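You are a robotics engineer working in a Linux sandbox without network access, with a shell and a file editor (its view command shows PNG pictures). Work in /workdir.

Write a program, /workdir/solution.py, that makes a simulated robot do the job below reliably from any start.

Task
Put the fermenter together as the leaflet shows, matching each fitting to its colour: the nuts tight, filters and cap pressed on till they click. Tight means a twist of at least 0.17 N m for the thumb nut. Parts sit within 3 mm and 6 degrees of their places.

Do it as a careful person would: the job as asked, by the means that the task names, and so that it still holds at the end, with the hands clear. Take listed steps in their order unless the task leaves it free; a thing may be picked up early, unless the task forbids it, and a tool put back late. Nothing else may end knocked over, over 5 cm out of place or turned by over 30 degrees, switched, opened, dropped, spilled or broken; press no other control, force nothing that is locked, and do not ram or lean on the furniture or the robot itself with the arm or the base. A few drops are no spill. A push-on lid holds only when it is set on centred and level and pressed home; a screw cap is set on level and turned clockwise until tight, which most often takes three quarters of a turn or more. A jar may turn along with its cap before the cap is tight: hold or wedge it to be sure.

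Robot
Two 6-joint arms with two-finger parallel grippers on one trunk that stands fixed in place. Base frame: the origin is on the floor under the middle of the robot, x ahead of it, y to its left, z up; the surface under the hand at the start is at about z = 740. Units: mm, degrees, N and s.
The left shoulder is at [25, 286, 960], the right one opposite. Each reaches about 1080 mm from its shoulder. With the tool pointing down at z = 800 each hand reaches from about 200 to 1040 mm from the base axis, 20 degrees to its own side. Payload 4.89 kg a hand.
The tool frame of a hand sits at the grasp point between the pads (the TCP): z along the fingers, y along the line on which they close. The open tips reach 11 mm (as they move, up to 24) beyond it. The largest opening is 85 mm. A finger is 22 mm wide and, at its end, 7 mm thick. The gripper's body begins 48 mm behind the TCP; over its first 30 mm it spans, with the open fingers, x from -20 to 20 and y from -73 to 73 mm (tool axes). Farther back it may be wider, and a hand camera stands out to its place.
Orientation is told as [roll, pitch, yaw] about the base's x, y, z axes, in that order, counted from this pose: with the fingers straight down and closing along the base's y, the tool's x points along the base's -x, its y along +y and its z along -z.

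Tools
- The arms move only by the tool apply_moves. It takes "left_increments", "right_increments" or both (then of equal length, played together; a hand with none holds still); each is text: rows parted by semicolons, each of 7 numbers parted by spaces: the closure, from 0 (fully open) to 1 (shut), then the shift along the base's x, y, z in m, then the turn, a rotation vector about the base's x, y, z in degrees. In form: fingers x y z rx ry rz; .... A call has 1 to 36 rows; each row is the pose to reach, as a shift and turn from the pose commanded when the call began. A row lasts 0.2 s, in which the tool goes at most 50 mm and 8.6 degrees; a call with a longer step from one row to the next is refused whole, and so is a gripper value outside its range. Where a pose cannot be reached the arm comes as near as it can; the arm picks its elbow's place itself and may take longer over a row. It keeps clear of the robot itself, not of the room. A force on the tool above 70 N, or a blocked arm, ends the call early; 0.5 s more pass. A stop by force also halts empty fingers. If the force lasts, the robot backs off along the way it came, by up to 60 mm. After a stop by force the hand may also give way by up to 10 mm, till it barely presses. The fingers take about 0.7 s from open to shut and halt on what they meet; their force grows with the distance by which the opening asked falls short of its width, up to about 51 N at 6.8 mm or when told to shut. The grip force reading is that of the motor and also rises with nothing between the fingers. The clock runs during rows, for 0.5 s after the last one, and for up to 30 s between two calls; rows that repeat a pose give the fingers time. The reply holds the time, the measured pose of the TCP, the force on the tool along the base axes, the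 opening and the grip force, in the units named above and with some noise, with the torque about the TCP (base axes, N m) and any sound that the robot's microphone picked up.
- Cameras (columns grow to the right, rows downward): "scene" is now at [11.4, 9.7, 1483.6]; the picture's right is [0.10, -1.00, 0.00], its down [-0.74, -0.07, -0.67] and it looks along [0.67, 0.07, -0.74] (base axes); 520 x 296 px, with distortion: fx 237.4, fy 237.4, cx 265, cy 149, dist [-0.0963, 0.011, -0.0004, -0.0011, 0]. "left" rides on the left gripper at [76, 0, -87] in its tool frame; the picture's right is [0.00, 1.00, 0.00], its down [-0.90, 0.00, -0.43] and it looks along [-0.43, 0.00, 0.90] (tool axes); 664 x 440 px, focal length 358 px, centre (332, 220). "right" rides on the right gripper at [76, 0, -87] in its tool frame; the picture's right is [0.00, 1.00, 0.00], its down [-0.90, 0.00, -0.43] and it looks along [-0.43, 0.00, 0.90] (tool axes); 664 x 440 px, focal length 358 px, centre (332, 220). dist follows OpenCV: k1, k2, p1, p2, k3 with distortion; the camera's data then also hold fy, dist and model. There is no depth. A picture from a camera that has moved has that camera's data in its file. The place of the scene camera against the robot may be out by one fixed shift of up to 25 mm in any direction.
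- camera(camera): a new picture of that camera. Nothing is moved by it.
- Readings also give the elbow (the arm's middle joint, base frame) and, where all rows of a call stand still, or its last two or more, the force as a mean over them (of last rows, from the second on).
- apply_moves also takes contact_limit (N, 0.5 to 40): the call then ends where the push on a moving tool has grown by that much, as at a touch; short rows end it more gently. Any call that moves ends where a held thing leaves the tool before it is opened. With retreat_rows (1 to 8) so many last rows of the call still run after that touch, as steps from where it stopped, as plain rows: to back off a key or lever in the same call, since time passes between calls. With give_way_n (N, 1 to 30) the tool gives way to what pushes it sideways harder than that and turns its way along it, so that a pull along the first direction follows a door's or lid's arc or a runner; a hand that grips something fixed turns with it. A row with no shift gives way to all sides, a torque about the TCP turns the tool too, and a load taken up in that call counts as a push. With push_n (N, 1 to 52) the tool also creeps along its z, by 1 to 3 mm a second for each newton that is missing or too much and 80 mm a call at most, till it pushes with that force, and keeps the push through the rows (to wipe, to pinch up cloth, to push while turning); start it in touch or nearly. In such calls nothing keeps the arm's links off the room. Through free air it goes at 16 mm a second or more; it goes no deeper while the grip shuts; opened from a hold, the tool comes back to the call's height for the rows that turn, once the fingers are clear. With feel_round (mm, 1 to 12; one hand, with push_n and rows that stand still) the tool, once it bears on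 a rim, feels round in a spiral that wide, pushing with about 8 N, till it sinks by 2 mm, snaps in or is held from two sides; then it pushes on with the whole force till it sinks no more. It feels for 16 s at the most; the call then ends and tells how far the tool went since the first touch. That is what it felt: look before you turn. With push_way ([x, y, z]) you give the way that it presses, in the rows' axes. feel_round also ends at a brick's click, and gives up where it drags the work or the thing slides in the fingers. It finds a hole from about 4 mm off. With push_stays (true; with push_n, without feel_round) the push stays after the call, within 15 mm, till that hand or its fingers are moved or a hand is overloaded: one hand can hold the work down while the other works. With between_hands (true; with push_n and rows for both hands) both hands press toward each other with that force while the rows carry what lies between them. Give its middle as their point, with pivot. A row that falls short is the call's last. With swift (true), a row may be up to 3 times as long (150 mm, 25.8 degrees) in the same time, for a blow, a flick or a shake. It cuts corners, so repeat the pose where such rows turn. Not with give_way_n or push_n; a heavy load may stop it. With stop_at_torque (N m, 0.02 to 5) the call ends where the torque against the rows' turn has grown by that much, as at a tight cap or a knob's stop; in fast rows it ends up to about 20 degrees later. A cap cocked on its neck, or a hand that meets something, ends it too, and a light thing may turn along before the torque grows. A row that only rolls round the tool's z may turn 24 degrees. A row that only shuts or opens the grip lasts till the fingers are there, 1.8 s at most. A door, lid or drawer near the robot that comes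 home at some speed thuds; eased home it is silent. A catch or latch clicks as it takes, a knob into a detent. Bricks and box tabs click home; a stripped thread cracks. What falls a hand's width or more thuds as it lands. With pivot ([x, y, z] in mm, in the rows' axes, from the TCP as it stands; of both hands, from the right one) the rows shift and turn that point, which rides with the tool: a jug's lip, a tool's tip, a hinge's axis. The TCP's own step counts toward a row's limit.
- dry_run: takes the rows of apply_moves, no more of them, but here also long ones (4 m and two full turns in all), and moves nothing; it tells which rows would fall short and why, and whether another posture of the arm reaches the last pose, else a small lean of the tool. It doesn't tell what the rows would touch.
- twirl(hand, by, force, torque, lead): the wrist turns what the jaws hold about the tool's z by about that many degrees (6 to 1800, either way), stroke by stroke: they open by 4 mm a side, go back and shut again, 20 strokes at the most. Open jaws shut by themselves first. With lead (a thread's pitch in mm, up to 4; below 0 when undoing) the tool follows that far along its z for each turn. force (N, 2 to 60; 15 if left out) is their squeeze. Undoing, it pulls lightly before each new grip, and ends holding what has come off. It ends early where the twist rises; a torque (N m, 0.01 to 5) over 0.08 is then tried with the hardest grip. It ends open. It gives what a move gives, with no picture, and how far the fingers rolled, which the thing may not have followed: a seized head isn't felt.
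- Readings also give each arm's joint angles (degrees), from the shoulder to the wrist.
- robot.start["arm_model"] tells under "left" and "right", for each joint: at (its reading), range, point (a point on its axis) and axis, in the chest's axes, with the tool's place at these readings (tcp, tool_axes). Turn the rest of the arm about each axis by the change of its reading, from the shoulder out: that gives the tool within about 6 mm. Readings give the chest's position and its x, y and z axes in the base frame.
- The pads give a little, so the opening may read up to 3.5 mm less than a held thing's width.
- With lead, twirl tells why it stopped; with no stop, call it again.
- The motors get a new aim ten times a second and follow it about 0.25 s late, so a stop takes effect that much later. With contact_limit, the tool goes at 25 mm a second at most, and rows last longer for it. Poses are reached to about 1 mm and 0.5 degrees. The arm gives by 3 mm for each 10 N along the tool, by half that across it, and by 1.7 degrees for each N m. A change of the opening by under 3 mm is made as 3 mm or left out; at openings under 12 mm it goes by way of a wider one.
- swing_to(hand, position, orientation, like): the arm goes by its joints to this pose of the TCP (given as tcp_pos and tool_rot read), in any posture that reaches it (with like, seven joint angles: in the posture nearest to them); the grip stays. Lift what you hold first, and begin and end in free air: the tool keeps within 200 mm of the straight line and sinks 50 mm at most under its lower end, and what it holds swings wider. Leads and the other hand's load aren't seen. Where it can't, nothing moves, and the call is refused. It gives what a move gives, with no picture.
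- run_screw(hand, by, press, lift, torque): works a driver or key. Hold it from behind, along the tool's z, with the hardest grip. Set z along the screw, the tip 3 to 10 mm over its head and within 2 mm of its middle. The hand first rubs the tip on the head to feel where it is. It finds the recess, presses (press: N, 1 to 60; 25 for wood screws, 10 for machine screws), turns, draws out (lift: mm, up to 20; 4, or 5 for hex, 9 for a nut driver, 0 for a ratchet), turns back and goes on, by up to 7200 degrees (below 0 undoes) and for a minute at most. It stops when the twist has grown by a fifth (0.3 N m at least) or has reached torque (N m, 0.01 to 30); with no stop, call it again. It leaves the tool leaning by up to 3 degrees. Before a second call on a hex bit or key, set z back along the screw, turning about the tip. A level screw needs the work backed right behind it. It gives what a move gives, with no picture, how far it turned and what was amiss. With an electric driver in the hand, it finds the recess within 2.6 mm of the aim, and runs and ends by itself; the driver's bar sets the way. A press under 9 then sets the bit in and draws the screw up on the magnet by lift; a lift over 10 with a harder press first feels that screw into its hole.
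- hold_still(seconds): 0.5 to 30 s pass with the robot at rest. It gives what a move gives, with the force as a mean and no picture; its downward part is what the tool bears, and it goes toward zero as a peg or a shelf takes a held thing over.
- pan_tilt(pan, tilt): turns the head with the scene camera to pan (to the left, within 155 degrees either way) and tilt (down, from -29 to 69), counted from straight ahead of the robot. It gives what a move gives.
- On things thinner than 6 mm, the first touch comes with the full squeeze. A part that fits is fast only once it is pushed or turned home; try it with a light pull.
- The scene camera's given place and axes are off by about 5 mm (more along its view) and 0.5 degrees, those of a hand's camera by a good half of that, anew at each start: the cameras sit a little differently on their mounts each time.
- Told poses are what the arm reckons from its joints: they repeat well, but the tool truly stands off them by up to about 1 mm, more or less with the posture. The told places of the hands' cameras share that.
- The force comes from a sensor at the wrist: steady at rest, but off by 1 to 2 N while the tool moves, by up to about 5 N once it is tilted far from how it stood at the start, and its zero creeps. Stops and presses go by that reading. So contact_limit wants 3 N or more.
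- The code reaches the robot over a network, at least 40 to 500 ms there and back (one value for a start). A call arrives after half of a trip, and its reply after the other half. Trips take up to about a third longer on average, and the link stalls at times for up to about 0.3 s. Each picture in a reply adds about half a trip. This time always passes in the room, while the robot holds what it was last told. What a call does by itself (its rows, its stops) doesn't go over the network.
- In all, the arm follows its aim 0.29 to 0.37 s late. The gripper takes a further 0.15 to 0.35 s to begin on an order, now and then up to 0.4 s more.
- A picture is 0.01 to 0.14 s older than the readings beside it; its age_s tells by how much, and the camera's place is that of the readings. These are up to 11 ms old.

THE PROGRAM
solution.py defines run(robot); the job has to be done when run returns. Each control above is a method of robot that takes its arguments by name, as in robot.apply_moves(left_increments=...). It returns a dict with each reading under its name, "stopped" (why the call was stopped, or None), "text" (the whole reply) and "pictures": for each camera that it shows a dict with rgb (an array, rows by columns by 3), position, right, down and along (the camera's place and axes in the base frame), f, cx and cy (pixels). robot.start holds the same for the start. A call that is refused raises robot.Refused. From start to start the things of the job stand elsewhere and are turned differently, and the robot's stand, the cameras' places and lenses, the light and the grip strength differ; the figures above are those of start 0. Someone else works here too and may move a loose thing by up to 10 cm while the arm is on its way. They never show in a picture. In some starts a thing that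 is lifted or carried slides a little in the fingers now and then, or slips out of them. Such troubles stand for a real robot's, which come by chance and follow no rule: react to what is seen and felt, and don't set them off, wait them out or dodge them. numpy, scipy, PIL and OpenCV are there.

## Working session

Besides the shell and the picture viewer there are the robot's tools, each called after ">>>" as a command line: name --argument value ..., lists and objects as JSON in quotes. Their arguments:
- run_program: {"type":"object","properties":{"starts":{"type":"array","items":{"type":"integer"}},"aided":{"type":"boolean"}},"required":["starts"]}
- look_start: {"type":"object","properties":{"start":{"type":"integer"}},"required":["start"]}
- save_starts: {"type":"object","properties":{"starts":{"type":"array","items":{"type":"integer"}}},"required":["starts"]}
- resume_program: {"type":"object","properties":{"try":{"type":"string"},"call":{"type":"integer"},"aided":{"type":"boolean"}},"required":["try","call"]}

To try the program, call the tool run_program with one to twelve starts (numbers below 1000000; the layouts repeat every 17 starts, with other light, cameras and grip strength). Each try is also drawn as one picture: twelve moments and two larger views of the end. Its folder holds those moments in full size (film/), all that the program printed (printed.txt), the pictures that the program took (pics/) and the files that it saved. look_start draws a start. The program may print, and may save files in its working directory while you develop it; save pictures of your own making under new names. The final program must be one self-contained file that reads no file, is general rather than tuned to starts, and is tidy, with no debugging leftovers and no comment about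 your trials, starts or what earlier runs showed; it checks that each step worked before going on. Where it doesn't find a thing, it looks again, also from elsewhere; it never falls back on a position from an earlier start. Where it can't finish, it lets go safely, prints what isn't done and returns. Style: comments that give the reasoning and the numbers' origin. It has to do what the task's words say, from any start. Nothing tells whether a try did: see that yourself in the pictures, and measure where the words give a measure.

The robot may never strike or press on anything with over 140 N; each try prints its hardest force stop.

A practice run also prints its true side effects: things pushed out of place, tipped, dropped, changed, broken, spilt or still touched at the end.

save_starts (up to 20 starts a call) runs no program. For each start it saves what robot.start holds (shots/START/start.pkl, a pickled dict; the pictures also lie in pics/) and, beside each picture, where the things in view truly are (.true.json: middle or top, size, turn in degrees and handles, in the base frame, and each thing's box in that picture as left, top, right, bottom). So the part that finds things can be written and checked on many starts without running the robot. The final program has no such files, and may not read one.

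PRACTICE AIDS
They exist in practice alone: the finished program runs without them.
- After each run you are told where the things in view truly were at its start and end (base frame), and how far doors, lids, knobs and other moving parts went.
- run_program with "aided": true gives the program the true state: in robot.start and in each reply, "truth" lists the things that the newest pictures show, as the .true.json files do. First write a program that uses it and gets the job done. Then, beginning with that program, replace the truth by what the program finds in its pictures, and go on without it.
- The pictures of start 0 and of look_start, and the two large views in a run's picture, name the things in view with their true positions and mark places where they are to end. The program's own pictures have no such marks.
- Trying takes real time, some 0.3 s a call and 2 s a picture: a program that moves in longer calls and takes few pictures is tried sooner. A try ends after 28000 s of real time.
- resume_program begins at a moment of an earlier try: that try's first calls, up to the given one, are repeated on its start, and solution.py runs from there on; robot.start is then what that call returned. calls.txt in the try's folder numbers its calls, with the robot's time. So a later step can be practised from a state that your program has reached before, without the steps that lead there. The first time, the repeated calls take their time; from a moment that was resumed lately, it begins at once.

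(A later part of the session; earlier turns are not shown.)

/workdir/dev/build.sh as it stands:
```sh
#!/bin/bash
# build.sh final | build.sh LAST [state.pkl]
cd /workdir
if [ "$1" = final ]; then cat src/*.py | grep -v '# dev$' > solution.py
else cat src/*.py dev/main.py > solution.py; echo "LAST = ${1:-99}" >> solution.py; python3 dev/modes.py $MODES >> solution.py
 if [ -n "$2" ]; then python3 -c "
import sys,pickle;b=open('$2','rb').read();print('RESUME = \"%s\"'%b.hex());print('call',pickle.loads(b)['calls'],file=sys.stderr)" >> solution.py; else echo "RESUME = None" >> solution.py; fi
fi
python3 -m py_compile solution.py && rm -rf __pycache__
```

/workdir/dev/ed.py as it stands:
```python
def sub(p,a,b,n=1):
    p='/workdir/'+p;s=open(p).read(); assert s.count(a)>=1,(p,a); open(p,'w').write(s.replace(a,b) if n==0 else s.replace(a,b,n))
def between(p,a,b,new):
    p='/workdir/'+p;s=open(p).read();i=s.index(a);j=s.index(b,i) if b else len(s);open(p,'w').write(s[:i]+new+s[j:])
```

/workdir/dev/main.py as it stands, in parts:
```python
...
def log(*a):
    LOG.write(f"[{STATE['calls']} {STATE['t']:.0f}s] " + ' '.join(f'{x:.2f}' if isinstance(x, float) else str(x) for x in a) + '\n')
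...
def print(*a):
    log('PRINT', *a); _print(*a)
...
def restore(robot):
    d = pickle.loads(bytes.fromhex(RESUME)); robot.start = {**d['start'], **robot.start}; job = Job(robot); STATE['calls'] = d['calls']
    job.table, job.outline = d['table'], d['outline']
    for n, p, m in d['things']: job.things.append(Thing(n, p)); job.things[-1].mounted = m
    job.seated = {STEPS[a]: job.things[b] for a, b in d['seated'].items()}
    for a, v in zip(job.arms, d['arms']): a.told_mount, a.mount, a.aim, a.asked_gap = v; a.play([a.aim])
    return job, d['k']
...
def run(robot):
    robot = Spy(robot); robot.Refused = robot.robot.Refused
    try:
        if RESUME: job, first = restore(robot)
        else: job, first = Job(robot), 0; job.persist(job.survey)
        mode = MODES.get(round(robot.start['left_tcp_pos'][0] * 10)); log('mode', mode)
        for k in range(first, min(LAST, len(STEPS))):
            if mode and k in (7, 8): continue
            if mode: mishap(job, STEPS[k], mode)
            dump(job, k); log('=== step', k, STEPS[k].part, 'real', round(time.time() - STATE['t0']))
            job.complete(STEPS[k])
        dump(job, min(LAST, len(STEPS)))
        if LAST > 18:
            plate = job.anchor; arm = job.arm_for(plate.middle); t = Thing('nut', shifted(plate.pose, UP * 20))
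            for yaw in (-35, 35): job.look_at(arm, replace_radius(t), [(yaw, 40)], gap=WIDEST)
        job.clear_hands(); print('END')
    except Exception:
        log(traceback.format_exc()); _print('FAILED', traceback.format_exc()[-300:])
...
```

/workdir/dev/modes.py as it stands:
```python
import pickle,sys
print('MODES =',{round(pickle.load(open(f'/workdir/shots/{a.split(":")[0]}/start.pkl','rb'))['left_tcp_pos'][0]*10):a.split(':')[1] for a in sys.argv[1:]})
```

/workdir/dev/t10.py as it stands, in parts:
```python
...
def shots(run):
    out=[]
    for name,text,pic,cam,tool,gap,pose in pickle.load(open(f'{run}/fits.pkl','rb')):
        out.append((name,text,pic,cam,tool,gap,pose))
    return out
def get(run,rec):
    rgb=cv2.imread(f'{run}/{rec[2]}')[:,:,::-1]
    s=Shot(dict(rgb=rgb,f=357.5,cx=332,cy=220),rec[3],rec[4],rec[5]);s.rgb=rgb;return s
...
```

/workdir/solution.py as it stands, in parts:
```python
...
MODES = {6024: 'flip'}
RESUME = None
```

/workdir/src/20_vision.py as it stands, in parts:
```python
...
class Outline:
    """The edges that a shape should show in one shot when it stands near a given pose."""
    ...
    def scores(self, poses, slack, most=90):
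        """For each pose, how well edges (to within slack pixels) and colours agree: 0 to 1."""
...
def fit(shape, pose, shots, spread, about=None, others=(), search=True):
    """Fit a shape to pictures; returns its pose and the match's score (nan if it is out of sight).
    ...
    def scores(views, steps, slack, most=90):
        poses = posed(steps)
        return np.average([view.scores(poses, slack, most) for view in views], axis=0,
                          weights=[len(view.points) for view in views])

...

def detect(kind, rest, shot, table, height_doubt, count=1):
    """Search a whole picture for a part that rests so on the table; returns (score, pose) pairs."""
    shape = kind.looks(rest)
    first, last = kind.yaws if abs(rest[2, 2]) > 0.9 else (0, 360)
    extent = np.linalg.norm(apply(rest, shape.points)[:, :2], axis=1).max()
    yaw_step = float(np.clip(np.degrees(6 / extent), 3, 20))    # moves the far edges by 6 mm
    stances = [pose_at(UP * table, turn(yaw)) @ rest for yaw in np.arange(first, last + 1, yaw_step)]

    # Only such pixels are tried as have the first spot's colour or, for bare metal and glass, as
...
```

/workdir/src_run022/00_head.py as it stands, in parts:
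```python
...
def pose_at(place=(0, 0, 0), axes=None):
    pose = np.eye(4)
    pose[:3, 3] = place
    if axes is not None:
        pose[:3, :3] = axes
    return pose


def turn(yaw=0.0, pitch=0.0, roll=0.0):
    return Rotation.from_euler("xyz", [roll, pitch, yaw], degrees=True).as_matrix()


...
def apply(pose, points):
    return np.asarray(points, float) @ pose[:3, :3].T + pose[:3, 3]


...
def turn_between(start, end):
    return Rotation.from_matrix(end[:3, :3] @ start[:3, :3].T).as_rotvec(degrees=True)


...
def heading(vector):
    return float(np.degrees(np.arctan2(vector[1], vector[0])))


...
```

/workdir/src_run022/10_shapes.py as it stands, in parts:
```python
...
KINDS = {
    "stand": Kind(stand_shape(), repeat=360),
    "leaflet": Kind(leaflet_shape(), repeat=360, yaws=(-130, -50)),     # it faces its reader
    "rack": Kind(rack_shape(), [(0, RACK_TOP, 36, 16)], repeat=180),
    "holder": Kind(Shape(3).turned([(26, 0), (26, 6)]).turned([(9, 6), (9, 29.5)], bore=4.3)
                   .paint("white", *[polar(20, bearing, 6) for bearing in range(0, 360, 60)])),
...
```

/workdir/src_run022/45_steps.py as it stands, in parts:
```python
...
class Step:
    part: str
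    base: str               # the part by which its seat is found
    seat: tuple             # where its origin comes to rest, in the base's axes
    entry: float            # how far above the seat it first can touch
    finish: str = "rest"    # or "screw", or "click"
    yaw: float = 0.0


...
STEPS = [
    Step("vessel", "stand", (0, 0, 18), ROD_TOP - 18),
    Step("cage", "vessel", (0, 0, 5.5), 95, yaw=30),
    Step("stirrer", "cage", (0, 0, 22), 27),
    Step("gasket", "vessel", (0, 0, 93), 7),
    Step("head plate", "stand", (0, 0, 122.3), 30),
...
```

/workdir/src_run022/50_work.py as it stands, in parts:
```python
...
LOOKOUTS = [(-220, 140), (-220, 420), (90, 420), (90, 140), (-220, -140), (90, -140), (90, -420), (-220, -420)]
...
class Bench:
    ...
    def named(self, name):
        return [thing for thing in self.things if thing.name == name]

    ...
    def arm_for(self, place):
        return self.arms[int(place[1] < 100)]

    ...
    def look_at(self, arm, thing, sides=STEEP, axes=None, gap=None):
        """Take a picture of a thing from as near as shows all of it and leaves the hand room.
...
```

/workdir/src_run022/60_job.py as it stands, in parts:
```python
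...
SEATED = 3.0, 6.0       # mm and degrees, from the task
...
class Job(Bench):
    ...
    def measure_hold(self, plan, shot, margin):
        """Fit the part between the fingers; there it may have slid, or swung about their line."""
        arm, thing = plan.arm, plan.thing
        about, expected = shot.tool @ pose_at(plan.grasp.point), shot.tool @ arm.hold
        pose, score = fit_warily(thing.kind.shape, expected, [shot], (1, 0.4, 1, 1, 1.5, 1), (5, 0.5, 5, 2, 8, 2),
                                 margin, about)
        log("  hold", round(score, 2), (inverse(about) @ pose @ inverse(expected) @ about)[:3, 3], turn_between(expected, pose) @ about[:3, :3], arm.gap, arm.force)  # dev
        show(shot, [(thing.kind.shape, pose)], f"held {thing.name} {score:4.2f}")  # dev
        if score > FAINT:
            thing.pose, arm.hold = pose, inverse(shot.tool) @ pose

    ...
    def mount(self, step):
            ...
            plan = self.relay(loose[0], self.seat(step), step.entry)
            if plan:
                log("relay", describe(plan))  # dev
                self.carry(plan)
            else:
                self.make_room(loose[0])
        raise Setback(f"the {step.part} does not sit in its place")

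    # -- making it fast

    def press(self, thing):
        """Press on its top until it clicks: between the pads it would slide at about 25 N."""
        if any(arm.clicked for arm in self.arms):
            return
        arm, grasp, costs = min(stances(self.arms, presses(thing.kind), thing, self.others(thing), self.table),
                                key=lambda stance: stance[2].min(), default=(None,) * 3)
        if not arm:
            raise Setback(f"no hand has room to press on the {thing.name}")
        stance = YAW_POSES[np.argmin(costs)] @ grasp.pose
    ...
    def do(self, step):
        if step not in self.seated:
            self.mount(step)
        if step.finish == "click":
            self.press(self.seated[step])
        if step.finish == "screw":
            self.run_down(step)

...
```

```bash
cd /workdir; for s in 1027 1031 1035; do awk '/=== step 1 cage/{f=1} /=== step 2/{f=0} f' runs/022_start$s/log.txt | cut -c1-190; python3 - <<EOF
import json
last=None
for l in open('runs/022_start$s/truth.txt'):
    c,t=json.loads(l)
    for x in t:
        if x['name']=='baffle cage':
            s=(x['centre'],x['yaw'],x['tilt'])
            if s!=last: print(c,s,end='; '); last=s
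print()
EOF
done
```

```text
[65 221s] === step 1 cage real 476
[65 221s] relay cage [1007.4  362.7  793.3] left cost 3.6 open 16 | yaw 79 lean 0 slack 6 | yaw -40 lean 0 slack 59 [ 560.  -280.   747.9]
[67 231s]   refit cage 0.68 [ 0.1 -0.9  0.1] [0.  0.  0.2]
[69 234s]   refit cage 0.71 [-0.2  0.1  0.1] [0. 0. 0.]
[71 238s]   gripped 4.90 5 [0.  0.6 0.6] [ 0.1 -0.2  0. ]
[75 251s]     warily 0.80 0.81
[75 251s]   hold 0.80 [-0.4 -0.1  0.5] [-0.4 -0.3  0.4] 4.90 [-0.   0.1 -0.6]
[77 256s]   lowered 7 [ 0.5 -0.2  0.3] [0.  0.3 1.2] False
[81 268s] sighted cage 0.65 [ 559.6 -280.2  793.1]
[83 274s]   refit cage 0.73 [-0.1 -0.   0.2] [ 0.   0.  -0.1]
[83 274s]   refit cage 0.66 [-0.1 -0.   0.2] [0.  0.  0.2]
[83 274s]   confirm [(0.73, 0), (0.66, 0)]
[85 279s]   refit cage 0.71 [ 0.1 -0.1 -0.1] [ 0.   0.  -0.5]
[85 279s]   refit cage 0.61 [ 0.1 -0.2 -0.1] [0.  0.  2.1]
[85 279s]   refit cage 0.71 [ 0.   0.7 -0.3] [ 0.   0.  -0.8]
[85 279s]   confirm [(0.71, 0), (0.61, 0), (0.71, 0)]
[85 279s]   refit cage 0.73 [-0.1  0.1  0. ] [0.  0.  0.2]
[85 279s] plan cage [ 559.5 -280.2  793.5] right cost 2.4 open 22 | yaw 21 lean 0 slack 397 | yaw -13 lean 0 slack 59 [832.6 -61.6 771.7]
[87 286s]   refit cage 0.71 [-0.1 -0.3  0.1] [0. 0. 1.]
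[89 289s]   refit cage 0.71 [-0.   0.2 -0.2] [ 0.   0.  -0.2]
[91 293s]   gripped 15.70 15 [ 0.  -0.5  0.5] [ 0.2  0.4 -0.5]
[94 302s]     warily 0.72 0.68
[94 302s]   hold 0.72 [0.5 0.1 0.1] [ 0.1 -0.4 -0.1] 15.70 [-0.2 -0.7 -1.1]
[94 302s]   refit stand 0.61 [-0.4 -0.2 -0.2] [ 0.   0.  -0.1]
[94 302s]   refit vessel 0.59 [-0.2  0.   0.7] [0. 0. 0.]
[96 313s]   lowered 7 [ 0.8 -0.2 -0.1] [-0.3 -0.1  0.7] False
[99 320s]   refit stand 0.55 [-0.1  0.2 -0.2] [0. 0. 0.]
[99 320s]     warily 0.56 0.65
[99 320s]   inspect cage 0.65 [ 0.1 -0.4  0.1] [-0.1  0.   6.5]
4 ([1007.0, 362.0, 793.0], 110.0, 0); 75 ([560.0, -280.0, 847.0], -9.0, 1); 81 ([560.0, -281.0, 793.0], -9.0, 0); 94 ([833.0, -62.0, 957.0], -44.0, 0); 99 ([832.0, -62.0, 817.0], -37.0, 0); 116 ([833.0, -62.0, 817.0], -37.0, 0); 
[58 172s] === step 1 cage real 428
[58 172s] plan cage [579.9 744.6 786.9] left cost 2.3 open 22 | yaw 87 lean 0 slack 303 | yaw -3 lean 0 slack 297 [672.4 367.  765.6]
[60 178s]   refit cage 0.73 [-0.3  0.5  0. ] [ 0.   0.  -0.8]
[62 181s]   refit cage 0.74 [-0.2 -0.1  0.1] [ 0.  0. -0.]
[64 185s]   gripped 14.80 15 [-0.1 -0.1  0.5] [ 0.2 -0.3 -0.1]
[67 194s]     warily 0.64 0.64
[67 194s]   hold 0.64 [-0.7  0.  -0.2] [ 0.5 -0.3  0.1] 14.80 [-0.2  0.2 -1.3]
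[67 194s]   refit stand 0.55 [ 0.1 -0.  -0.1] [0.  0.  0.1]
[67 194s]   refit vessel 0.57 [-0.   0.2  0.3] [0. 0. 0.]
[69 205s]   lowered 7 [0.3 0.2 0.2] [-0.2 -0.6  1.5] False
[72 211s]   refit stand 0.61 [-0.1 -0.2 -0. ] [ 0.   0.  -0.1]
[72 211s]     warily 0.57 0.58
[72 211s]   inspect cage 0.57 [ 0.2 -0.1  0.4] [0.  0.  0.1]
4 ([580.0, 745.0, 787.0], 116.0, 0); 67 ([674.0, 367.0, 951.0], 19.0, 0); 72 ([673.0, 367.0, 811.0], 19.0, 0); 103 ([673.0, 368.0, 811.0], 19.0, 0); 118 ([673.0, 367.0, 811.0], 19.0, 0); 
[68 219s] === step 1 cage real 471
[68 219s] plan cage [849.6 309.3 786.4] left cost 2.3 open 22 | yaw 5 lean 0 slack 117 | yaw -16 lean 0 slack 110 [683.4 -83.7 764.7]
[70 225s]   refit cage 0.73 [-0.4  0.2  0.2] [0.  0.  0.5]
[72 228s]   refit cage 0.74 [ 0.2  0.2 -0.3] [ 0.   0.  -0.2]
[74 232s]   gripped 14.80 15 [-0.2 -0.1  0.3] [-0.4 -0.  -0.3]
[77 241s]     warily 0.62 0.45
[77 241s]   hold 0.62 [-0.8 -0.1 -0.4] [-0.4  0.1 -0.9] 14.80 [ 0.4  0.1 -1.3]
[77 241s]   refit stand 0.61 [-0.1  0.1  0. ] [ 0.  0. -0.]
[77 241s]   refit vessel 0.56 [0.  0.  0.4] [0. 0. 0.]
[79 252s]   lowered 7 [0.3 0.1 0.2] [0.4 0.1 0.7] False
[82 258s]   refit stand 0.55 [ 0.  -0.1 -0.2] [0.  0.  0.1]
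[82 258s]     warily 0.57 0.67
[82 258s]   inspect cage 0.67 [-0.4  0.2  0.6] [0.  0.  5.3]
4 ([850.0, 310.0, 786.0], 154.0, 0); 77 ([684.0, -83.0, 950.0], 141.0, 1); 82 ([683.0, -83.0, 810.0], 140.0, 0); 98 ([684.0, -83.0, 810.0], 140.0, 0); 182 ([684.0, -82.0, 810.0], 140.0, 0); 224 ([683.0, -82.0, 810.0], 140.0, 0); 331 ([684.0, -82.0, 810.0], 140.0, 0); 350 ([684.0, -82.0, 811.0], 140.0, 0); 430 ([684.0, -82.0, 810.0], 140.0, 0); 
```

```bash
cd /workdir; for d in runs/01[7-9]_* runs/02[12]_*; do echo -n "${d:5} "; awk '/=== step 4 /{f=1} /=== step 5/{f=0} f' $d/log.txt | grep "  hold\|lowered\|PRINT" | sed 's/^\[[^]]*\] *//; s/\] [0-9.]* \[.*//; s/\] \[[^]]*\] False//' | tr -s ' ' | tr '\n' '|' | cut -c1-200; echo; done; python3 - <<'EOF'
import json,glob
out=[]
for d in sorted(glob.glob('/workdir/runs/01[7-9]_*')+glob.glob('/workdir/runs/02[12]_*')):
    last={}
    for l in open(d+'/truth.txt'):
        c,t=json.loads(l)
        for x in t: last[x['name']]=x
    try: out.append(round((last['baffle cage']['yaw']-last['fermenter stand']['yaw']+60)%120-60))
    except: pass
print(out)
EOF
```

```text
017_start103 PRINT Trying again: MISHAP head plate.|hold 0.74 [0.7 0. 0.6] [-0.1 -0. -2. |lowered 7 [0.2 0.6 0.7|

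017_start107 hold 0.79 [-0.3 0. 0.1] [ 0.1 -0.2 -0. |lowered 7 [ 0.5 -0.4 0.2|hold 0.82 [-0.9 0.1 -0.1] [0.1 0.1 0.2|lowered 7 [-0.2 -0.2 -0. |hold 0.66 [-0. 0.1 0.7] [ 0.2 -0.1 -0.2|lowered 7 [-0.2 0.4 -0.4|

017_start109 hold 0.69 [ 0.3 -0.1 0.3] [-0. 0. 0.1|lowered 7 [-0.2 0.1 16.5|lowered 12 [-0.3 1.3 -0.3|

017_start111 PRINT Trying again: the head plate slipped out of the fingers.|hold 0.73 [-0.8 -0. 0.1] [-0.2 -0.2 0.3|lowered 7 [0.4 0.5 1.1|

017_start112 hold 0.81 [0.1 0. 0.2] [ 0.2 -0.3 0.1|lowered 7 [ 0.6 -0.4 0.4|

017_start146 hold 0.72 [ 0.3 -0. -0.1] [-0.1 -0.3 -0.3|lowered 7 [-0.2 -0.3 0.7|

018_start0 hold 0.83 [-0.2 -0. 0.3] [-0. -1.5 3.8|lowered 7 [-0.2 -0.1 0.1|

018_start13 hold 0.80 [ 0.2 -0. -0.2] [-0.1 -0.1 -0.2|lowered 7 [0.1 0.3 1.2|

018_start146 hold 0.71 [ 0.6 -0. 0. ] [-0. -0.2 -0.2|lowered 7 [-0. 0.1 0.4|

018_start16 hold 0.69 [-0.1 -0.1 -0. ] [-0.3 -0.2 0. |lowered 7 [0.3 0.1 0.2|

018_start2 
018_start4 hold 0.76 [ 0.7 -0.1 0.2] [-0.2 0. -0.4|lowered 7 [ 0.5 -0.4 -0. |

018_start6 hold 0.80 [-0.2 -0. 0.1] [-0. -0.3 -0.3|lowered 7 [ 0.5 -0.3 0.7|

018_start8 hold 0.73 [-0.2 -0. -0.5] [-0.1 -0.1 -0.1|lowered 7 [0.1 0. 0.2|

019_start1005 hold 0.73 [-1. -0. -0.5] [-0.1 0. 0.1|lowered 7 [-0. -0.2 1. |

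019_start1006 hold 0.79 [ 0.8 -0. 0.4] [-0.1 -0.4 -0.2|lowered 7 [ 0.2 -0.2 0.1|

019_start1009 hold 0.82 [-0.2 -0.1 -0.3] [-0.1 0.1 0.4|lowered 7 [-0.3 0.2 0.1|

019_start1010 hold 0.75 [-0.4 -0. -0.1] [-0.4 -0.4 2.1|lowered 7 [ 0.2 -0.3 0.3|

019_start1011 hold 0.71 [ 0.6 0. -0.2] [-0. -0.1 0.1|lowered 7 [1. 0.3 0.6|

019_start1013 hold 0.80 [0.3 0. 0.1] [ 0.3 -0.2 -0.2|lowered 7 [ 0.5 -0.1 0.4|

019_start1014 hold 0.71 [ 0.9 0. -0.3] [-0.3 -0.4 0.3|lowered 7 [-0.5 0.2 20.6|lowered 12 [-0.6 0.1 20.5|lowered 7 [-0.4 -1.7 0.3|

019_start1015 
019_start1017 hold 0.82 [-0.3 0. -0.6] [ 0.2 -0.1 0.5|lowered 7 [-0.3 -0.2 0.4|

019_start1018 hold 0.74 [ 0.4 -0. -0.4] [ 0. 0.1 -0.1|lowered 7 [ 0.1 -0. 0.4|

021_start1014 hold 0.70 [0.9 0. 0.7] [-0.2 -0.2 -0.1|lowered 7 [-0.2 -0.4 1.1|

021_start1015 hold 0.81 [ 0.6 -0. 7.8] [-0. -0.9 -0.2|lowered 7 [ 0.4 -0.4 0.6|

021_start1020 hold 0.80 [ 0.8 0. -0.6] [-0. -1.1 3.7|lowered 7 [-0.1 -0.3 0.5|

021_start1021 hold 0.71 [ 0.1 0. -0. ] [-0. -0.2 -0.1|lowered 7 [0.2 0.1 0.4|

021_start1024 hold 0.81 [ 0.3 -0. 0.1] [ 0. -0.1 0.4|lowered 7 [0. 0.1 0.2|

021_start1025 hold 0.75 [0.4 0. 0.1] [-0. 0.1 -0.4|lowered 7 [ 0.4 -0.5 0.7|

021_start1029 hold 0.74 [ 0.4 -0. -0.1] [-0.3 -0.1 0.3|lowered 7 [0.4 0. 0.6|

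021_start1030 hold 0.81 [ 0.4 0. -0. ] [-0.1 -0.5 -0.2|lowered 7 [ 0.1 -0.5 0.3|

021_start1033 hold 0.81 [ 0.2 -0. 0.4] [-0. -0.3 -0.5|lowered 7 [0. 0.2 0.2|

021_start1036 hold 0.72 [-0.2 -0. 0.1] [-0. -0.3 0. |lowered 7 [ 0.2 -0.4 0.4|

022_start1022 hold 0.73 [-0.1 -0. -0.5] [-0.2 -0. 0.3|lowered 7 [0.3 0.4 0.2|

022_start1023 hold 0.77 [-0.5 0. 0.1] [-0.2 -0.3 -0.1|lowered 7 [ 0.1 -0. 0.5|

022_start1026 hold 0.78 [ 0.1 -0. 0.4] [ 0.1 -0.2 0. |lowered 7 [ 0.5 -0.3 0. |

022_start1027 hold 0.80 [ 0.2 -0.1 0.6] [-0.2 -0.4 0.3|lowered 7 [ 0.5 -0.1 0.3|

022_start1028 hold 0.73 [ 0.3 -0. 0.2] [ 0. -0.1 -3.2|lowered 7 [ 0.1 -0. 0.1|

022_start1031 hold 0.70 [ 0.3 -0. 0.1] [ 0. -0. -0.3|lowered 7 [-0.1 -0.1 0.4|

022_start1032 hold 0.83 [-0.3 -0. 0.2] [-0.1 0.1 0.2|lowered 7 [-0. -0. -0.1|

022_start1034 hold 0.81 [-0.3 -0. 0.1] [-0.1 -0.1 0.2|lowered 7 [ 0.3 -0.2 0.4|

022_start1035 hold 0.76 [-0.5 0. -0. ] [ 0.3 0.6 -3.4|lowered 7 [ 0.6 -0. 0.5|

022_start107 hold 0.78 [ 0.4 0. -0.1] [ 0. -0.3 0.2|lowered 7 [0.5 0.3 0.3|hold 0.77 [-0.4 -0. 0.8] [0. 0.2 0. |lowered 7 [ 0.4 -0.5 0.3|

[24, 8, -29, -4, 1, 1, 7, -1, -11, 1, 1, 41, 1, -7, 0, 1, -1, 0, 1, 1, -5, 49, 1, -2, 0, -2, 6, 37, 0, 9, 0, 1, 0, 0, -2, 1, 1, 7, -7, -8, -1, 1, 6, -1]
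```

```bash
cd /workdir/dev; cat dv.py; sed -n 1,40p t42.py
```

```text
import glob,sys,json,pickle,time,os
HERE=os.path.dirname(os.path.abspath(__file__))
for f in sorted(glob.glob(HERE+'/../src/*.py')): exec(compile(open(f).read(),f,'exec'))
from geo import load,hcat,vcat
log=print
show=lambda *a:None
np.set_printoptions(precision=2,suppress=True,linewidth=170)
MOUNT=pose_at([76,0,-87],np.array([[0,1,0],[-.902,0,-.4317],[-.4317,0,.902]]).T)
def mkshot(p,gap=85):
    c=told_camera(p);s=Shot(p,c,c@inverse(MOUNT),gap);s.rgb=p['rgb'];return s
def overlay(shot,items,sc=3,crop=True,pad=14,size=None,text=None):
    im=np.clip(getattr(shot,'rgb',shot.image),0,255).astype(np.uint8)[:,:,::-1]
    px=[];cols=[]
    for it in items:
        v=Outline(it[0],it[1],shot,it[2] if len(it)>2 else ())
        if not len(v.points): continue
        v.match(it[1],2.0);m=v.misses(it[1])
        px.append(v.pixels(it[1]));cols+=[(0,255,0) if abs(a)<0.7 and w>0 else (0,0,255) if w>0 else (255,0,255) for a,w in zip(m,v.weights)]
    px=np.vstack(px) if px else np.array([[0,0],[663,439.]])
    lo=np.maximum(px.min(0)-pad,0).astype(int) if crop else np.array([0,0]);hi=np.minimum(px.max(0)+pad,shot.size).astype(int) if crop else shot.size
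    if size: sc=size/max(hi-lo)
    im=cv2.resize(im[lo[1]:hi[1],lo[0]:hi[0]],None,fx=sc,fy=sc,interpolation=cv2.INTER_CUBIC)
    for p,c in zip(px,cols): cv2.circle(im,tuple(np.rint((p-lo+.5)*sc-.5).astype(int)),1 if sc>1.3 else 0,c,-1)
    im=im[::-1,::-1].copy()
    if text: cv2.putText(im,text,(2,12),0,.42,(0,255,255),1)
    return im
def grid(ims,cols): return vcat([hcat(ims[i:i+cols]) for i in range(0,len(ims),cols)])
from t10 import *
import dv,collections
from multiprocessing import Pool
cases=[]
for run in sorted(glob.glob('../runs/01[789]_*')+glob.glob('../runs/02*')):
    for r in shots(run):
        name=r[1][:-5].replace('seated ','')
        if name in KINDS and (abs(r[6][2,2])<.5 or r[1].startswith('seated nut')) and float(r[1][-4:])>0.45: cases.append((run,r,name))
def one(case):
    run,r,name=case;s=get(run,r);pose=r[6];K=KINDS[name];out=[];dv.log=lambda _,a,b:out.append(b-a)
    is_reversed(K,pose,[s])
    w=K.reversed(pose);is_reversed(K,fit(K.shape,w,[s],(3,3,.8,0,1.5,5),pose_at(apply(w,K.shape.middle),turn(heading(w[:3,2]))))[0],[s])
    return r[1][:-5]+'*'*('1021' in run and name=='nut' and r[0]>'o0315'),out
R=collections.defaultdict(list)
for k,v in Pool(2).map(one,cases): R[k].append(v)
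for k,v in R.items(): v=np.array(v);print(k,len(v),'stored pose, worst',-np.sort(-v[:,0])[:4],'flipped, worst',np.sort(v[:,1])[:5])
```

```bash
cd /workdir/dev; cat t10.py | head -20; cat > t43.py <<'EOF'
from t10 import *
import dv
from multiprocessing import Pool
cases=[]
for run in sorted(glob.glob('../runs/01[789]_*')+glob.glob('../runs/02[12]*')):
    T={c:t for c,t in map(json.loads,open(run+'/truth.txt'))}
    rs=shots(run); stand=None
    for r in rs:
        if r[1].startswith('stand'): stand=r[6]
        if r[1].startswith(('seated cage','held cage')) and stand is not None:
            c=int(r[2][1:5]); tr=[x for x in T.get(c,[]) if x['name']=='baffle cage']
            if tr and np.linalg.norm(np.array(tr[0]['centre'])-apply(r[6],KINDS['cage'].shape.middle))<8: cases.append((run,r,tr[0],stand))
def one(case):
    dv.log=lambda *a:None
    run,r,tr,stand=case;s=get(run,r);K=KINDS['cage'];errs=[]
    true=pose_at(r[6][:3,3],turn(tr['yaw']+120-heading(r[6][:3,0]))@r[6][:3,:3])
    e=lambda p:(heading(p[:3,0])-heading(true[:3,0])+60)%120-60
    if r[1].startswith('seated'):
        for d in (0,8,-30,55):
            p,sc=fit(K.shape,true@pose_at(axes=turn(d)),[s],(1,1,.8,0,0,30),others=[(KINDS['stand'].shape,stand)]); errs+=[round(e(p)),round(sc,2)]
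    else:
        for d in (0,8,-8):
            ab=pose_at(apply(true,(0,0,43)),s.tool[:3,:3])
            p,sc=fit(K.shape,true@pose_at(axes=turn(d)),[s],(1,.4,1,1,1.5,4),ab); errs+=[round(e(p)),round(sc,2)]
    return run[-12:],r[1],errs
for x in Pool(2).map(one,cases):
    if max(map(abs,x[2][::2]))>1: print(*x)
print(len(cases))
EOF
python3 t43.py
```

```text
from dv import *
def shots(run):
    out=[]
    for name,text,pic,cam,tool,gap,pose in pickle.load(open(f'{run}/fits.pkl','rb')):
        out.append((name,text,pic,cam,tool,gap,pose))
    return out
def get(run,rec):
    rgb=cv2.imread(f'{run}/{rec[2]}')[:,:,::-1]
    s=Shot(dict(rgb=rgb,f=357.5,cx=332,cy=220),rec[3],rec[4],rec[5]);s.rgb=rgb;return s
if __name__=='__main__':
  for st in (1,12,5):
    run=f'../runs/010_start{st}';R=shots(run);plate=None;seen=set();rows=[]
    print(st,[json.load(open(f)).get('f') for f in sorted(glob.glob(run+'/pics/*.json'))[3:6]])
    go=False
    for r in R:
        if 'held_temperature' in r[0]: go=True
        if r[1].startswith('head plate'): plate=r[6]
        if not go or r[2] in seen: continue
        seen.add(r[2]);s=get(run,r)
        if np.linalg.norm(s.tool[:2,3]-plate[:2,3])>90: continue
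017_start103 held cage 0.64 [-1, 0.66, 6, 0.64, -7, 0.7]
017_start103 seated cage 0.51 [-6, 0.5, 30, 0.67, -41, 0.56, 53, 0.6]
017_start107 held cage 0.67 [-2, 0.64, 8, 0.67, -5, 0.65]
017_start107 seated cage 0.69 [30, 0.68, 30, 0.68, -27, 0.56, 30, 0.69]
017_start109 held cage 0.79 [2, 0.62, 6, 0.62, -1, 0.62]
017_start109 held cage 0.64 [0, 0.62, 14, 0.7, -7, 0.65]
017_start109 seated cage 0.58 [-19, 0.62, 9, 0.59, -35, 0.63, -44, 0.62]
017_start111 held cage 0.66 [1, 0.65, 5, 0.64, -8, 0.67]
017_start111 seated cage 0.70 [30, 0.68, 30, 0.68, -28, 0.59, 30, 0.69]
017_start112 held cage 0.73 [-4, 0.65, 7, 0.64, -13, 0.67]
017_start112 seated cage 0.70 [-3, 0.65, 6, 0.64, -11, 0.63, 30, 0.7]
017_start146 held cage 0.73 [-1, 0.66, 8, 0.64, -7, 0.66]
017_start146 seated cage 0.66 [17, 0.53, 30, 0.67, -35, 0.6, 55, 0.56]
s/018_start0 held cage 0.65 [0, 0.64, 9, 0.64, -11, 0.66]
s/018_start0 seated cage 0.59 [-31, 0.59, 30, 0.68, -29, 0.59, 30, 0.68]
/018_start13 held cage 0.70 [1, 0.63, 8, 0.62, -8, 0.6]
/018_start13 seated cage 0.65 [30, 0.65, 30, 0.67, -32, 0.56, 53, 0.52]
018_start146 held cage 0.67 [0, 0.61, 8, 0.59, -6, 0.61]
018_start146 seated cage 0.67 [7, 0.57, 30, 0.68, -24, 0.59, 30, 0.67]
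/018_start16 held cage 0.74 [-1, 0.68, 8, 0.64, -11, 0.69]
/018_start16 seated cage 0.68 [1, 0.59, 30, 0.7, -37, 0.59, 30, 0.7]
s/018_start2 held cage 0.74 [2, 0.62, 9, 0.65, -5, 0.63]
s/018_start2 seated cage 0.68 [30, 0.67, 30, 0.67, -29, 0.59, 30, 0.68]
s/018_start4 held cage 0.56 [1, 0.6, 7, 0.59, -5, 0.6]
s/018_start4 seated cage 0.52 [30, 0.72, 30, 0.72, -33, 0.51, -55, 0.55]
s/018_start6 held cage 0.74 [0, 0.63, 8, 0.6, -7, 0.65]
s/018_start6 seated cage 0.67 [-1, 0.51, 31, 0.65, -46, 0.59, 50, 0.6]
s/018_start8 held cage 0.73 [4, 0.62, 12, 0.64, -5, 0.65]
s/018_start8 seated cage 0.68 [29, 0.69, 29, 0.7, -36, 0.61, 29, 0.7]
19_start1005 held cage 0.72 [-2, 0.6, 12, 0.63, -5, 0.63]
19_start1005 seated cage 0.71 [-28, 0.62, 30, 0.72, -43, 0.64, 44, 0.65]
19_start1006 held cage 0.74 [-2, 0.62, 9, 0.63, -6, 0.66]
19_start1006 seated cage 0.68 [3, 0.52, 30, 0.68, -33, 0.6, 30, 0.68]
19_start1009 held cage 0.76 [-3, 0.68, 7, 0.67, -7, 0.7]
19_start1009 seated cage 0.67 [-2, 0.53, 29, 0.67, -37, 0.58, 29, 0.68]
19_start1010 held cage 0.65 [-1, 0.65, 11, 0.67, -9, 0.69]
19_start1010 held cage 0.75 [4, 0.65, 11, 0.65, -12, 0.62]
19_start1010 seated cage 0.71 [-1, 0.53, 31, 0.7, -49, 0.6, 30, 0.7]
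19_start1011 held cage 0.75 [3, 0.63, 6, 0.65, -6, 0.68]
19_start1011 seated cage 0.69 [-25, 0.59, 29, 0.7, -27, 0.6, 48, 0.61]
19_start1013 held cage 0.75 [-2, 0.65, 7, 0.64, -10, 0.67]
19_start1013 seated cage 0.66 [29, 0.65, 29, 0.66, -21, 0.57, 30, 0.67]
19_start1014 held cage 0.66 [-3, 0.68, 13, 0.64, -10, 0.68]
19_start1014 seated cage 0.71 [1, 0.62, 30, 0.7, -25, 0.61, 30, 0.72]
19_start1017 held cage 0.77 [2, 0.67, 6, 0.66, -10, 0.67]
19_start1017 seated cage 0.68 [2, 0.55, 30, 0.68, -32, 0.59, 30, 0.67]
19_start1018 held cage 0.67 [2, 0.61, 7, 0.62, -7, 0.63]
19_start1018 seated cage 0.67 [4, 0.52, 29, 0.67, -53, 0.59, 43, 0.61]
21_start1014 held cage 0.73 [5, 0.63, 6, 0.63, -9, 0.67]
21_start1014 seated cage 0.69 [5, 0.6, 30, 0.71, -17, 0.62, 30, 0.69]
21_start1015 held cage 0.72 [-3, 0.65, 7, 0.62, -9, 0.66]
21_start1015 seated cage 0.63 [8, 0.52, 6, 0.51, -28, 0.58, -59, 0.57]
21_start1020 held cage 0.67 [-1, 0.66, 6, 0.63, -8, 0.64]
21_start1020 seated cage 0.68 [29, 0.69, 29, 0.67, -32, 0.59, 45, 0.61]
21_start1021 held cage 0.58 [-2, 0.6, 11, 0.69, -8, 0.58]
21_start1021 seated cage 0.50 [30, 0.68, 30, 0.68, -50, 0.55, 40, 0.6]
21_start1024 held cage 0.76 [2, 0.64, 9, 0.64, -6, 0.63]
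21_start1024 seated cage 0.69 [3, 0.54, 29, 0.7, -27, 0.58, 54, 0.61]
21_start1025 held cage 0.59 [-1, 0.62, 9, 0.61, -9, 0.64]
21_start1025 seated cage 0.52 [-4, 0.49, 30, 0.65, -35, 0.53, 30, 0.65]
21_start1029 held cage 0.74 [-2, 0.65, 10, 0.65, -4, 0.66]
21_start1029 seated cage 0.67 [30, 0.68, -15, 0.6, -42, 0.61, -54, 0.6]
21_start1030 held cage 0.77 [-4, 0.69, 4, 0.65, -9, 0.7]
21_start1030 seated cage 0.71 [4, 0.66, 30, 0.7, -19, 0.62, 30, 0.71]
21_start1033 held cage 0.76 [7, 0.66, 9, 0.66, -4, 0.63]
21_start1033 seated cage 0.71 [4, 0.63, 30, 0.72, -23, 0.63, 30, 0.71]
21_start1036 held cage 0.74 [-3, 0.65, 6, 0.64, -8, 0.66]
21_start1036 seated cage 0.69 [5, 0.58, 29, 0.7, -11, 0.61, 29, 0.7]
22_start1022 held cage 0.72 [1, 0.63, 10, 0.66, -10, 0.61]
22_start1022 seated cage 0.70 [19, 0.56, 30, 0.69, -46, 0.64, 30, 0.69]
22_start1023 held cage 0.69 [-1, 0.58, 12, 0.6, -7, 0.63]
22_start1023 seated cage 0.65 [-1, 0.52, 29, 0.66, -36, 0.6, 30, 0.66]
22_start1026 held cage 0.73 [3, 0.66, 6, 0.63, -6, 0.67]
22_start1026 seated cage 0.67 [30, 0.66, 30, 0.66, -41, 0.57, 45, 0.59]
22_start1027 held cage 0.80 [6, 0.62, 12, 0.61, -5, 0.6]
22_start1027 held cage 0.72 [1, 0.59, 5, 0.61, -9, 0.61]
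22_start1027 seated cage 0.65 [30, 0.66, 30, 0.66, -55, 0.56, 55, 0.55]
22_start1028 held cage 0.65 [2, 0.67, 8, 0.63, -9, 0.67]
22_start1028 seated cage 0.68 [-29, 0.6, 29, 0.67, -29, 0.6, 29, 0.67]
22_start1031 held cage 0.64 [3, 0.64, 8, 0.64, -6, 0.66]
22_start1031 seated cage 0.57 [-1, 0.63, 30, 0.69, -12, 0.61, -56, 0.53]
22_start1032 held cage 0.74 [-1, 0.63, 9, 0.64, -3, 0.61]
22_start1032 seated cage 0.67 [-12, 0.58, 29, 0.69, -44, 0.61, 29, 0.69]
22_start1034 held cage 0.74 [2, 0.65, 8, 0.65, -6, 0.66]
22_start1034 seated cage 0.65 [-3, 0.52, 30, 0.65, -31, 0.57, 30, 0.65]
22_start1035 held cage 0.62 [-3, 0.63, 6, 0.63, -8, 0.61]
22_start1035 seated cage 0.67 [2, 0.56, 29, 0.68, -31, 0.59, 49, 0.61]
022_start107 held cage 0.71 [-3, 0.63, 15, 0.63, -4, 0.62]
022_start107 seated cage 0.68 [10, 0.53, 30, 0.67, -39, 0.59, 52, 0.61]
89
```

```bash
cd /workdir/dev; cat > t43.py <<'EOF'
from t10 import *
import dv
from multiprocessing import Pool
cases=[]
for run in sorted(glob.glob('../runs/01[789]_*')+glob.glob('../runs/02[12]*')):
    T={c:t for c,t in map(json.loads,open(run+'/truth.txt'))}
    rs=shots(run); stand=None
    for r in rs:
        if r[1].startswith('stand'): stand=r[6]
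        if r[1].startswith(('seated cage')) and stand is not None:
            c=int(r[2][1:5]); tr=[x for x in T.get(c,[]) if x['name']=='baffle cage']
            if tr and np.linalg.norm(np.array(tr[0]['centre'])-apply(r[6],KINDS['cage'].shape.middle))<8: cases.append((run,r,tr[0],stand))
def one(case):
    run,r,tr,stand=case;s=get(run,r);K=KINDS['cage']
    p=apply(r[6],K.shape.middle)-K.shape.middle
    ys=np.arange(-60,60,2)+0.7
    sc=np.array([Outline(K.shape,q,s,[(KINDS['stand'].shape,stand)]).scores(q[None],1.2,600)[0] for q in (pose_at(p,turn(tr['yaw']+30+y)) for y in ys)])
    return int(ys[sc.argmax()]),round(float(sc[abs(ys)<4].max()-sc[abs(ys)>5].max()),2)
print(Pool(2).map(one,cases))
EOF
python3 t43.py
```

```text
[(-1, 0.07), (0, 0.05), (0, 0.04), (0, 0.06), (0, 0.05), (0, 0.07), (-1, 0.05), (0, 0.07), (-1, 0.07), (0, 0.07), (-1, 0.06), (-1, 0.07), (0, 0.06), (-1, 0.09), (0, 0.06), (0, 0.07), (-1, 0.06), (-1, 0.07), (0, 0.06), (-1, 0.05), (0, 0.05), (-1, 0.05), (-1, 0.06), (-1, 0.07), (0, 0.04), (-1, 0.04), (0, 0.09), (-1, 0.07), (0, 0.04), (0, 0.04), (0, 0.04), (0, 0.08), (-1, 0.07), (0, 0.06), (0, 0.05), (-1, 0.04), (0, 0.08), (-1, 0.05), (0, 0.07), (0, 0.06), (0, 0.05), (-1, 0.05), (0, 0.05)]
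```

```bash
cd /workdir/dev; cat > /tmp/e2.py <<'EOF'
from ed import *
sub('src/45_steps.py','''# or "screw", or "click"''','''# or "align", "screw" or "click"''')
sub('src/45_steps.py','''95, yaw=30)''','''95, "align", yaw=30)''')
sub('src/60_job.py','''    # -- making it fast

''','''    def align(self, step):
        """The cage is free to turn, on the way and in the glass: unless it stands as drawn, it is set in anew."""
        thing, seat = self.seated[step], self.seat(step)
        shot, covers = self.look_at(self.arm_for(thing.middle), thing), self.covers(thing)

        def match(pose):
            return Outline(thing.kind.shape, pose, shot, covers).scores(pose[None], 1.2, 600)[0]

        half = thing.kind.repeat // 2
        thing.pose = max((pose_at(thing.pose[:3, 3], turn(yaw) @ seat[:3, :3]) for yaw in range(-half, half, 2)),
                         key=match)
        log("  align", turn_between(seat, thing.pose))  # dev
        if np.linalg.norm(turn_between(seat, thing.pose)) > SEATED[1] - 1:
            self.seated.pop(step).mounted = False
            self.mount(step)

    # -- making it fast

''')
sub('src/60_job.py','''        if step.finish == "click":
''','''        if step.finish == "align":
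            self.align(step)
        if step.finish == "click":
''')
sub('dev/main.py','''        mode = MODES.get''','''        if RESUME and first == 2: job.align(STEPS[1])
        mode = MODES.get''')
EOF
PYTHONPATH=. python3 /tmp/e2.py; cd ..; python3 - <<'EOF'
import json,glob
for d in sorted(glob.glob('/workdir/runs/021_*')):
    last={}
    for l in open(d+'/truth.txt'):
        c,t=json.loads(l)
        for x in t: last[x['name']]=x
    print(d[-4:],round((last['baffle cage']['yaw']-last['fermenter stand']['yaw']+60)%120-60),end='; ')
EOF
dev/build.sh 3 runs/021_start1021/state02.pkl
```

```text
1014 0; 1015 -2; 1020 6; 1021 37; 1024 0; 1025 9; 1029 0; 1030 1; 1033 0; 1036 0; call 117
```

>>> resume_program --try "021_start1021" --call 117 --aided true

```text
start 1021: the program ran to its end; ended at 345 s after 0 calls; force stops 0; side effects: none; picture: runs/023_start1021/film.png
truly, at the start (base frame, mm): fermenter stand middle [724.0, 47.0, 812.0], turned -101.0 degrees; glass vessel middle [752.0, 214.0, 791.0], turned -102.0 degrees; baffle cage middle [930.0, 315.0, 786.0], turned -6.0 degrees; stirrer middle [509.0, 153.0, 759.0], turned 113.0 degrees; gasket middle [582.0, 276.0, 746.0], turned 138.0 degrees; head plate middle [716.0, 458.0, 757.0], turned 103.0 degrees; exhaust cooler middle [736.0, -95.0, 872.0], turned -93.0 degrees; acidity probe middle [734.0, -139.0, 832.0], turned -93.0 degrees; sampling pipe middle [732.0, -182.0, 833.0], turned -93.0 degrees; temperature probe middle [730.0, -226.0, 831.0], turned -93.0 degrees; oxygen probe middle [728.0, -270.0, 832.0], turned -93.0 degrees; air pipe middle [725.0, -314.0, 823.0], turned -93.0 degrees; stirrer motor middle [461.0, -446.0, 784.0], turned -171.0 degrees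; thumb nut middle [608.0, -252.0, 750.0], turned 31.0 degrees; thumb nut middle [532.0, -131.0, 750.0], turned 144.0 degrees; thumb nut middle [461.0, -148.0, 750.0], turned 52.0 degrees
truly, at the end (base frame, mm): fermenter stand middle [724.0, 47.0, 812.0], turned -101.0 degrees; glass vessel middle [725.0, 47.0, 810.0], turned -102.0 degrees; baffle cage middle [724.0, 46.0, 810.0], turned 176.0 degrees; stirrer middle [509.0, 153.0, 759.0], turned 113.0 degrees; gasket middle [582.0, 276.0, 746.0], turned 138.0 degrees; head plate middle [716.0, 458.0, 757.0], turned 103.0 degrees; exhaust cooler middle [736.0, -95.0, 872.0], turned -93.0 degrees; acidity probe middle [734.0, -139.0, 832.0], turned -93.0 degrees; sampling pipe middle [732.0, -182.0, 833.0], turned -93.0 degrees; temperature probe middle [730.0, -226.0, 831.0], turned -93.0 degrees; oxygen probe middle [728.0, -270.0, 832.0], turned -93.0 degrees; air pipe middle [725.0, -314.0, 823.0], turned -93.0 degrees; stirrer motor middle [461.0, -446.0, 784.0], turned -171.0 degrees; thumb nut middle [608.0, -252.0, 750.0], turned 31.0 degrees; thumb nut middle [532.0, -131.0, 750.0], turned 144.0 degrees; thumb nut middle [461.0, -148.0, 750.0], turned 52.0 degrees
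FAILED 55, in __init__
    super().__init__(robot)
    ~~~~~~~~~~~~~~~~^^^^^^^
  File "solution.py", line 1203, in __init__
    head = told_camera(robot.start["pictures"]["scene"])    # the trunk may not face the work, the head does
                       ~~~~~~~~~~~~~~~~~~~~~~~^^^^^^^^^
KeyError: 'scene'
```

```bash
cd /workdir/dev; cat > /tmp/e3.py <<'EOF'
from ed import *
sub('dev/main.py','''robot.start = {**d['start'], **robot.start};''','''robot.start = {**d['start'], **robot.start, 'pictures': robot.camera(camera='scene')['pictures']};''')
sub('dev/main.py','''    job.seated = {STEPS[a]''','''    pose = job.named('stand')[0].pose; job.lookouts = [pose[:3, 3] + turn(heading(pose[:3, 3])) @ (a, b, 0) for a, b in LOOKOUTS]
    job.seated = {STEPS[a]''')
EOF
PYTHONPATH=. python3 /tmp/e3.py; cd ..; dev/build.sh 3 runs/021_start1021/state02.pkl
```

```text
call 117
```

>>> resume_program --try "021_start1021" --call 117 --aided true

```text
start 1021: the program ran to its end; ended at 445 s after 38 calls; force stops 0; side effects: none; picture: runs/024_start1021/film.png
truly, at the start (base frame, mm): fermenter stand middle [724.0, 47.0, 812.0], turned -101.0 degrees; glass vessel middle [752.0, 214.0, 791.0], turned -102.0 degrees; baffle cage middle [930.0, 315.0, 786.0], turned -6.0 degrees; stirrer middle [509.0, 153.0, 759.0], turned 113.0 degrees; gasket middle [582.0, 276.0, 746.0], turned 138.0 degrees; head plate middle [716.0, 458.0, 757.0], turned 103.0 degrees; exhaust cooler middle [736.0, -95.0, 872.0], turned -93.0 degrees; acidity probe middle [734.0, -139.0, 832.0], turned -93.0 degrees; sampling pipe middle [732.0, -182.0, 833.0], turned -93.0 degrees; temperature probe middle [730.0, -226.0, 831.0], turned -93.0 degrees; oxygen probe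 middle [728.0, -270.0, 832.0], turned -93.0 degrees; air pipe middle [725.0, -314.0, 823.0], turned -93.0 degrees; stirrer motor middle [461.0, -446.0, 784.0], turned -171.0 degrees; thumb nut middle [608.0, -252.0, 750.0], turned 31.0 degrees; thumb nut middle [532.0, -131.0, 750.0], turned 144.0 degrees; thumb nut middle [461.0, -148.0, 750.0], turned 52.0 degrees
truly, at the end (base frame, mm): fermenter stand middle [724.0, 47.0, 812.0], turned -101.0 degrees; glass vessel middle [725.0, 46.0, 810.0], turned -102.0 degrees; baffle cage middle [726.0, 45.0, 810.0], turned 132.0 degrees; stirrer middle [726.0, 45.0, 840.0], turned 69.0 degrees; gasket middle [582.0, 276.0, 746.0], turned 138.0 degrees; head plate middle [716.0, 458.0, 757.0], turned 103.0 degrees; exhaust cooler middle [736.0, -95.0, 872.0], turned -93.0 degrees; acidity probe middle [734.0, -139.0, 832.0], turned -93.0 degrees; sampling pipe middle [732.0, -182.0, 833.0], turned -93.0 degrees; temperature probe middle [730.0, -226.0, 831.0], turned -93.0 degrees; oxygen probe middle [728.0, -270.0, 832.0], turned -93.0 degrees; air pipe middle [725.0, -314.0, 823.0], turned -93.0 degrees; stirrer motor middle [461.0, -446.0, 784.0], turned -171.0 degrees; thumb nut middle [608.0, -252.0, 750.0], turned 31.0 degrees; thumb nut middle [532.0, -131.0, 750.0], turned 144.0 degrees; thumb nut middle [461.0, -148.0, 750.0], turned 52.0 degrees
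END
```

```bash
cd /workdir; cut -c1-180 runs/024_start1021/log.txt | head -24;  python3 - <<EOF
import json
last=None
for l in open('runs/024_start1021/truth.txt'):
    c,t=json.loads(l)
    for x in t:
        if x['name']=='baffle cage':
            s=(x['centre'],x['yaw'],x['tilt'])
            if s!=last: print(c,s,end='; '); last=s
print()
EOF
```

```text
[122 357s]   align [ 0.  0. 38.]
[122 357s] plan cage [724.5  46.4 809.8] right cost 3.3 open 22 | yaw 57 lean 0 slack 100 | yaw 19 lean 0 slack 99 [724.5  47.3 764.4]
[124 362s]   refit cage 0.66 [-0.1 -0.4  0.2] [ 0.  0. -1.]
[126 364s]   refit cage 0.62 [-0.3  0.2  0. ] [0.  0.  0.2]
[128 368s]   gripped 14.80 15 [0.  0.4 0.1] [0.  0.  0.4]
[131 374s]     warily 0.63 0.64
[131 374s]   hold 0.63 [0.3 0.1 0.3] [-0.1 -0.4  0.3] 14.80 [-0.   0.4 -1.6]
[131 374s]   refit stand 0.65 [ 0.1 -0.1  0. ] [0.  0.  0.1]
[131 374s]   refit vessel 0.60 [ 0.5 -0.3  0.3] [0. 0. 0.]
[133 385s]   lowered 7 [0.9 0.4 0.3] [0.4 0.2 0.7] False
[136 390s]   refit stand 0.67 [0.  0.3 0.1] [0. 0. 0.]
[136 390s]     warily 0.57 0.59
[136 390s]   inspect cage 0.57 [ 0.9 -1.5  0.2] [ 0.   0.  -0.1]
[136 390s] mode None
[136 390s] === step 2 stirrer real 39
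[136 390s] plan stirrer [509.8 152.7 758.5] left cost 5.1 open 19 | yaw 23 lean -61 slack 171 | yaw -21 lean 30 slack 267 [726.   45.7 787. ]
[139 402s]   refit stirrer 0.66 [-1.2  0.   0. ] [ 0.1 -0.2 -0.1]
[139 402s]     ends 0.57 0.43
[141 406s]   refit stirrer 0.66 [-0.1  0.  -0. ] [ 0.1 -0.3 -0.2]
[141 406s]     ends 0.58 0.35
[143 410s]   gripped 8.00 8 [1.2 4.1 1.8] [ 0.2  0.5 -0.1]
[147 425s]     warily 0.70 0.70
[147 425s]   hold 0.70 [-0.2  0.1 -0. ] [0.4 0.  0.6] 8.00 [-0.3 -0.6 -1.1]
[147 425s]   refit stand 0.18 [-0.8 -0.6  0.6] [ 0.   0.  -1.2]
1 ([724.0, 46.0, 810.0], 176.0, 0); 131 ([725.0, 47.0, 950.0], 131.0, 0); 136 ([726.0, 45.0, 810.0], 132.0, 0); 
```

```bash
cd /workdir/dev; cat > /tmp/e4.py <<'EOF'
from ed import *
sub('src/20_vision.py','''def detect(kind''','''def best_spin(shape, pose, shot, within, others=()):
    """Try every turn about its own axis: where rings make up most of the edges, a fit misses that."""
    poses = [pose @ pose_at(axes=turn(yaw)) for yaw in range(-within, within + 1, 2)]
    return max(poses, key=lambda trial: Outline(shape, trial, shot, others).scores(trial[None], 1.2, 600)[0])


def detect(kind''')
between('src/60_job.py','''        shot, covers = self.look_at(self.arm_for(thing.middle), thing)''','''        log("  align"''','''        shot = self.look_at(self.arm_for(thing.middle), thing)
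        thing.pose = best_spin(thing.kind.shape, pose_at(thing.pose[:3, 3], seat[:3, :3]), shot,
                               thing.kind.repeat // 2, self.covers(thing))
''')
sub('src/60_job.py','''                                 margin, about)
''','''                                 margin, about)
        if thing.name == "cage":
            pose = best_spin(thing.kind.shape, pose, shot, 14)
''')
EOF
PYTHONPATH=. python3 /tmp/e4.py; cat > t44.py <<'EOF'
from t10 import *
import dv
from multiprocessing import Pool
cases=[]
for run in sorted(glob.glob('../runs/01[789]_*')+glob.glob('../runs/02[124]*')):
    T={c+117*('024_' in run):t for c,t in map(json.loads,open(run+'/truth.txt'))}
    T={c:t for c,t in map(json.loads,open(run+'/truth.txt'))}
    for r in shots(run):
        if r[1].startswith(('held cage')):
            c=int(r[2][1:5]); tr=[x for x in T.get(c,[]) if x['name']=='baffle cage']
            if tr: cases.append((run,r,tr[0]))
def one(case):
    run,r,tr=case;s=get(run,r);K=KINDS['cage']
    e=lambda p:round((heading(p[:3,0])-tr['yaw']-30+60)%120-60)
    return e(r[6]),e(best_spin(K.shape,r[6],s,14))
print(Pool(2).map(one,cases))
EOF
python3 t44.py
```

```text
[(-22, -36), (-9, 1), (0, 0), (-31, -17), (4, -2), (-1, -1), (-1, -1), (-8, -2), (1, 1), (14, 0), (-1, -1), (-1, 1), (-39, -27), (-1, -1), (2, 2), (-1, 1), (-1, -1), (1, 1), (-13, 1), (1, 1), (-1, -1), (-1, -1), (6, 0), (-1, -1), (2, 2), (-1, -1), (1, 1), (-8, -2), (-37, -45), (-1, -1), (-8, 0), (1, 1), (-1, -1), (1, 1), (-1, -1), (1, -1), (-1, -1), (-1, -1), (-1, -1), (1, 1), (7, -1), (7, 1), (2, 0), (-1, -1), (-6, 2), (1, -1), (8, 0)]
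```

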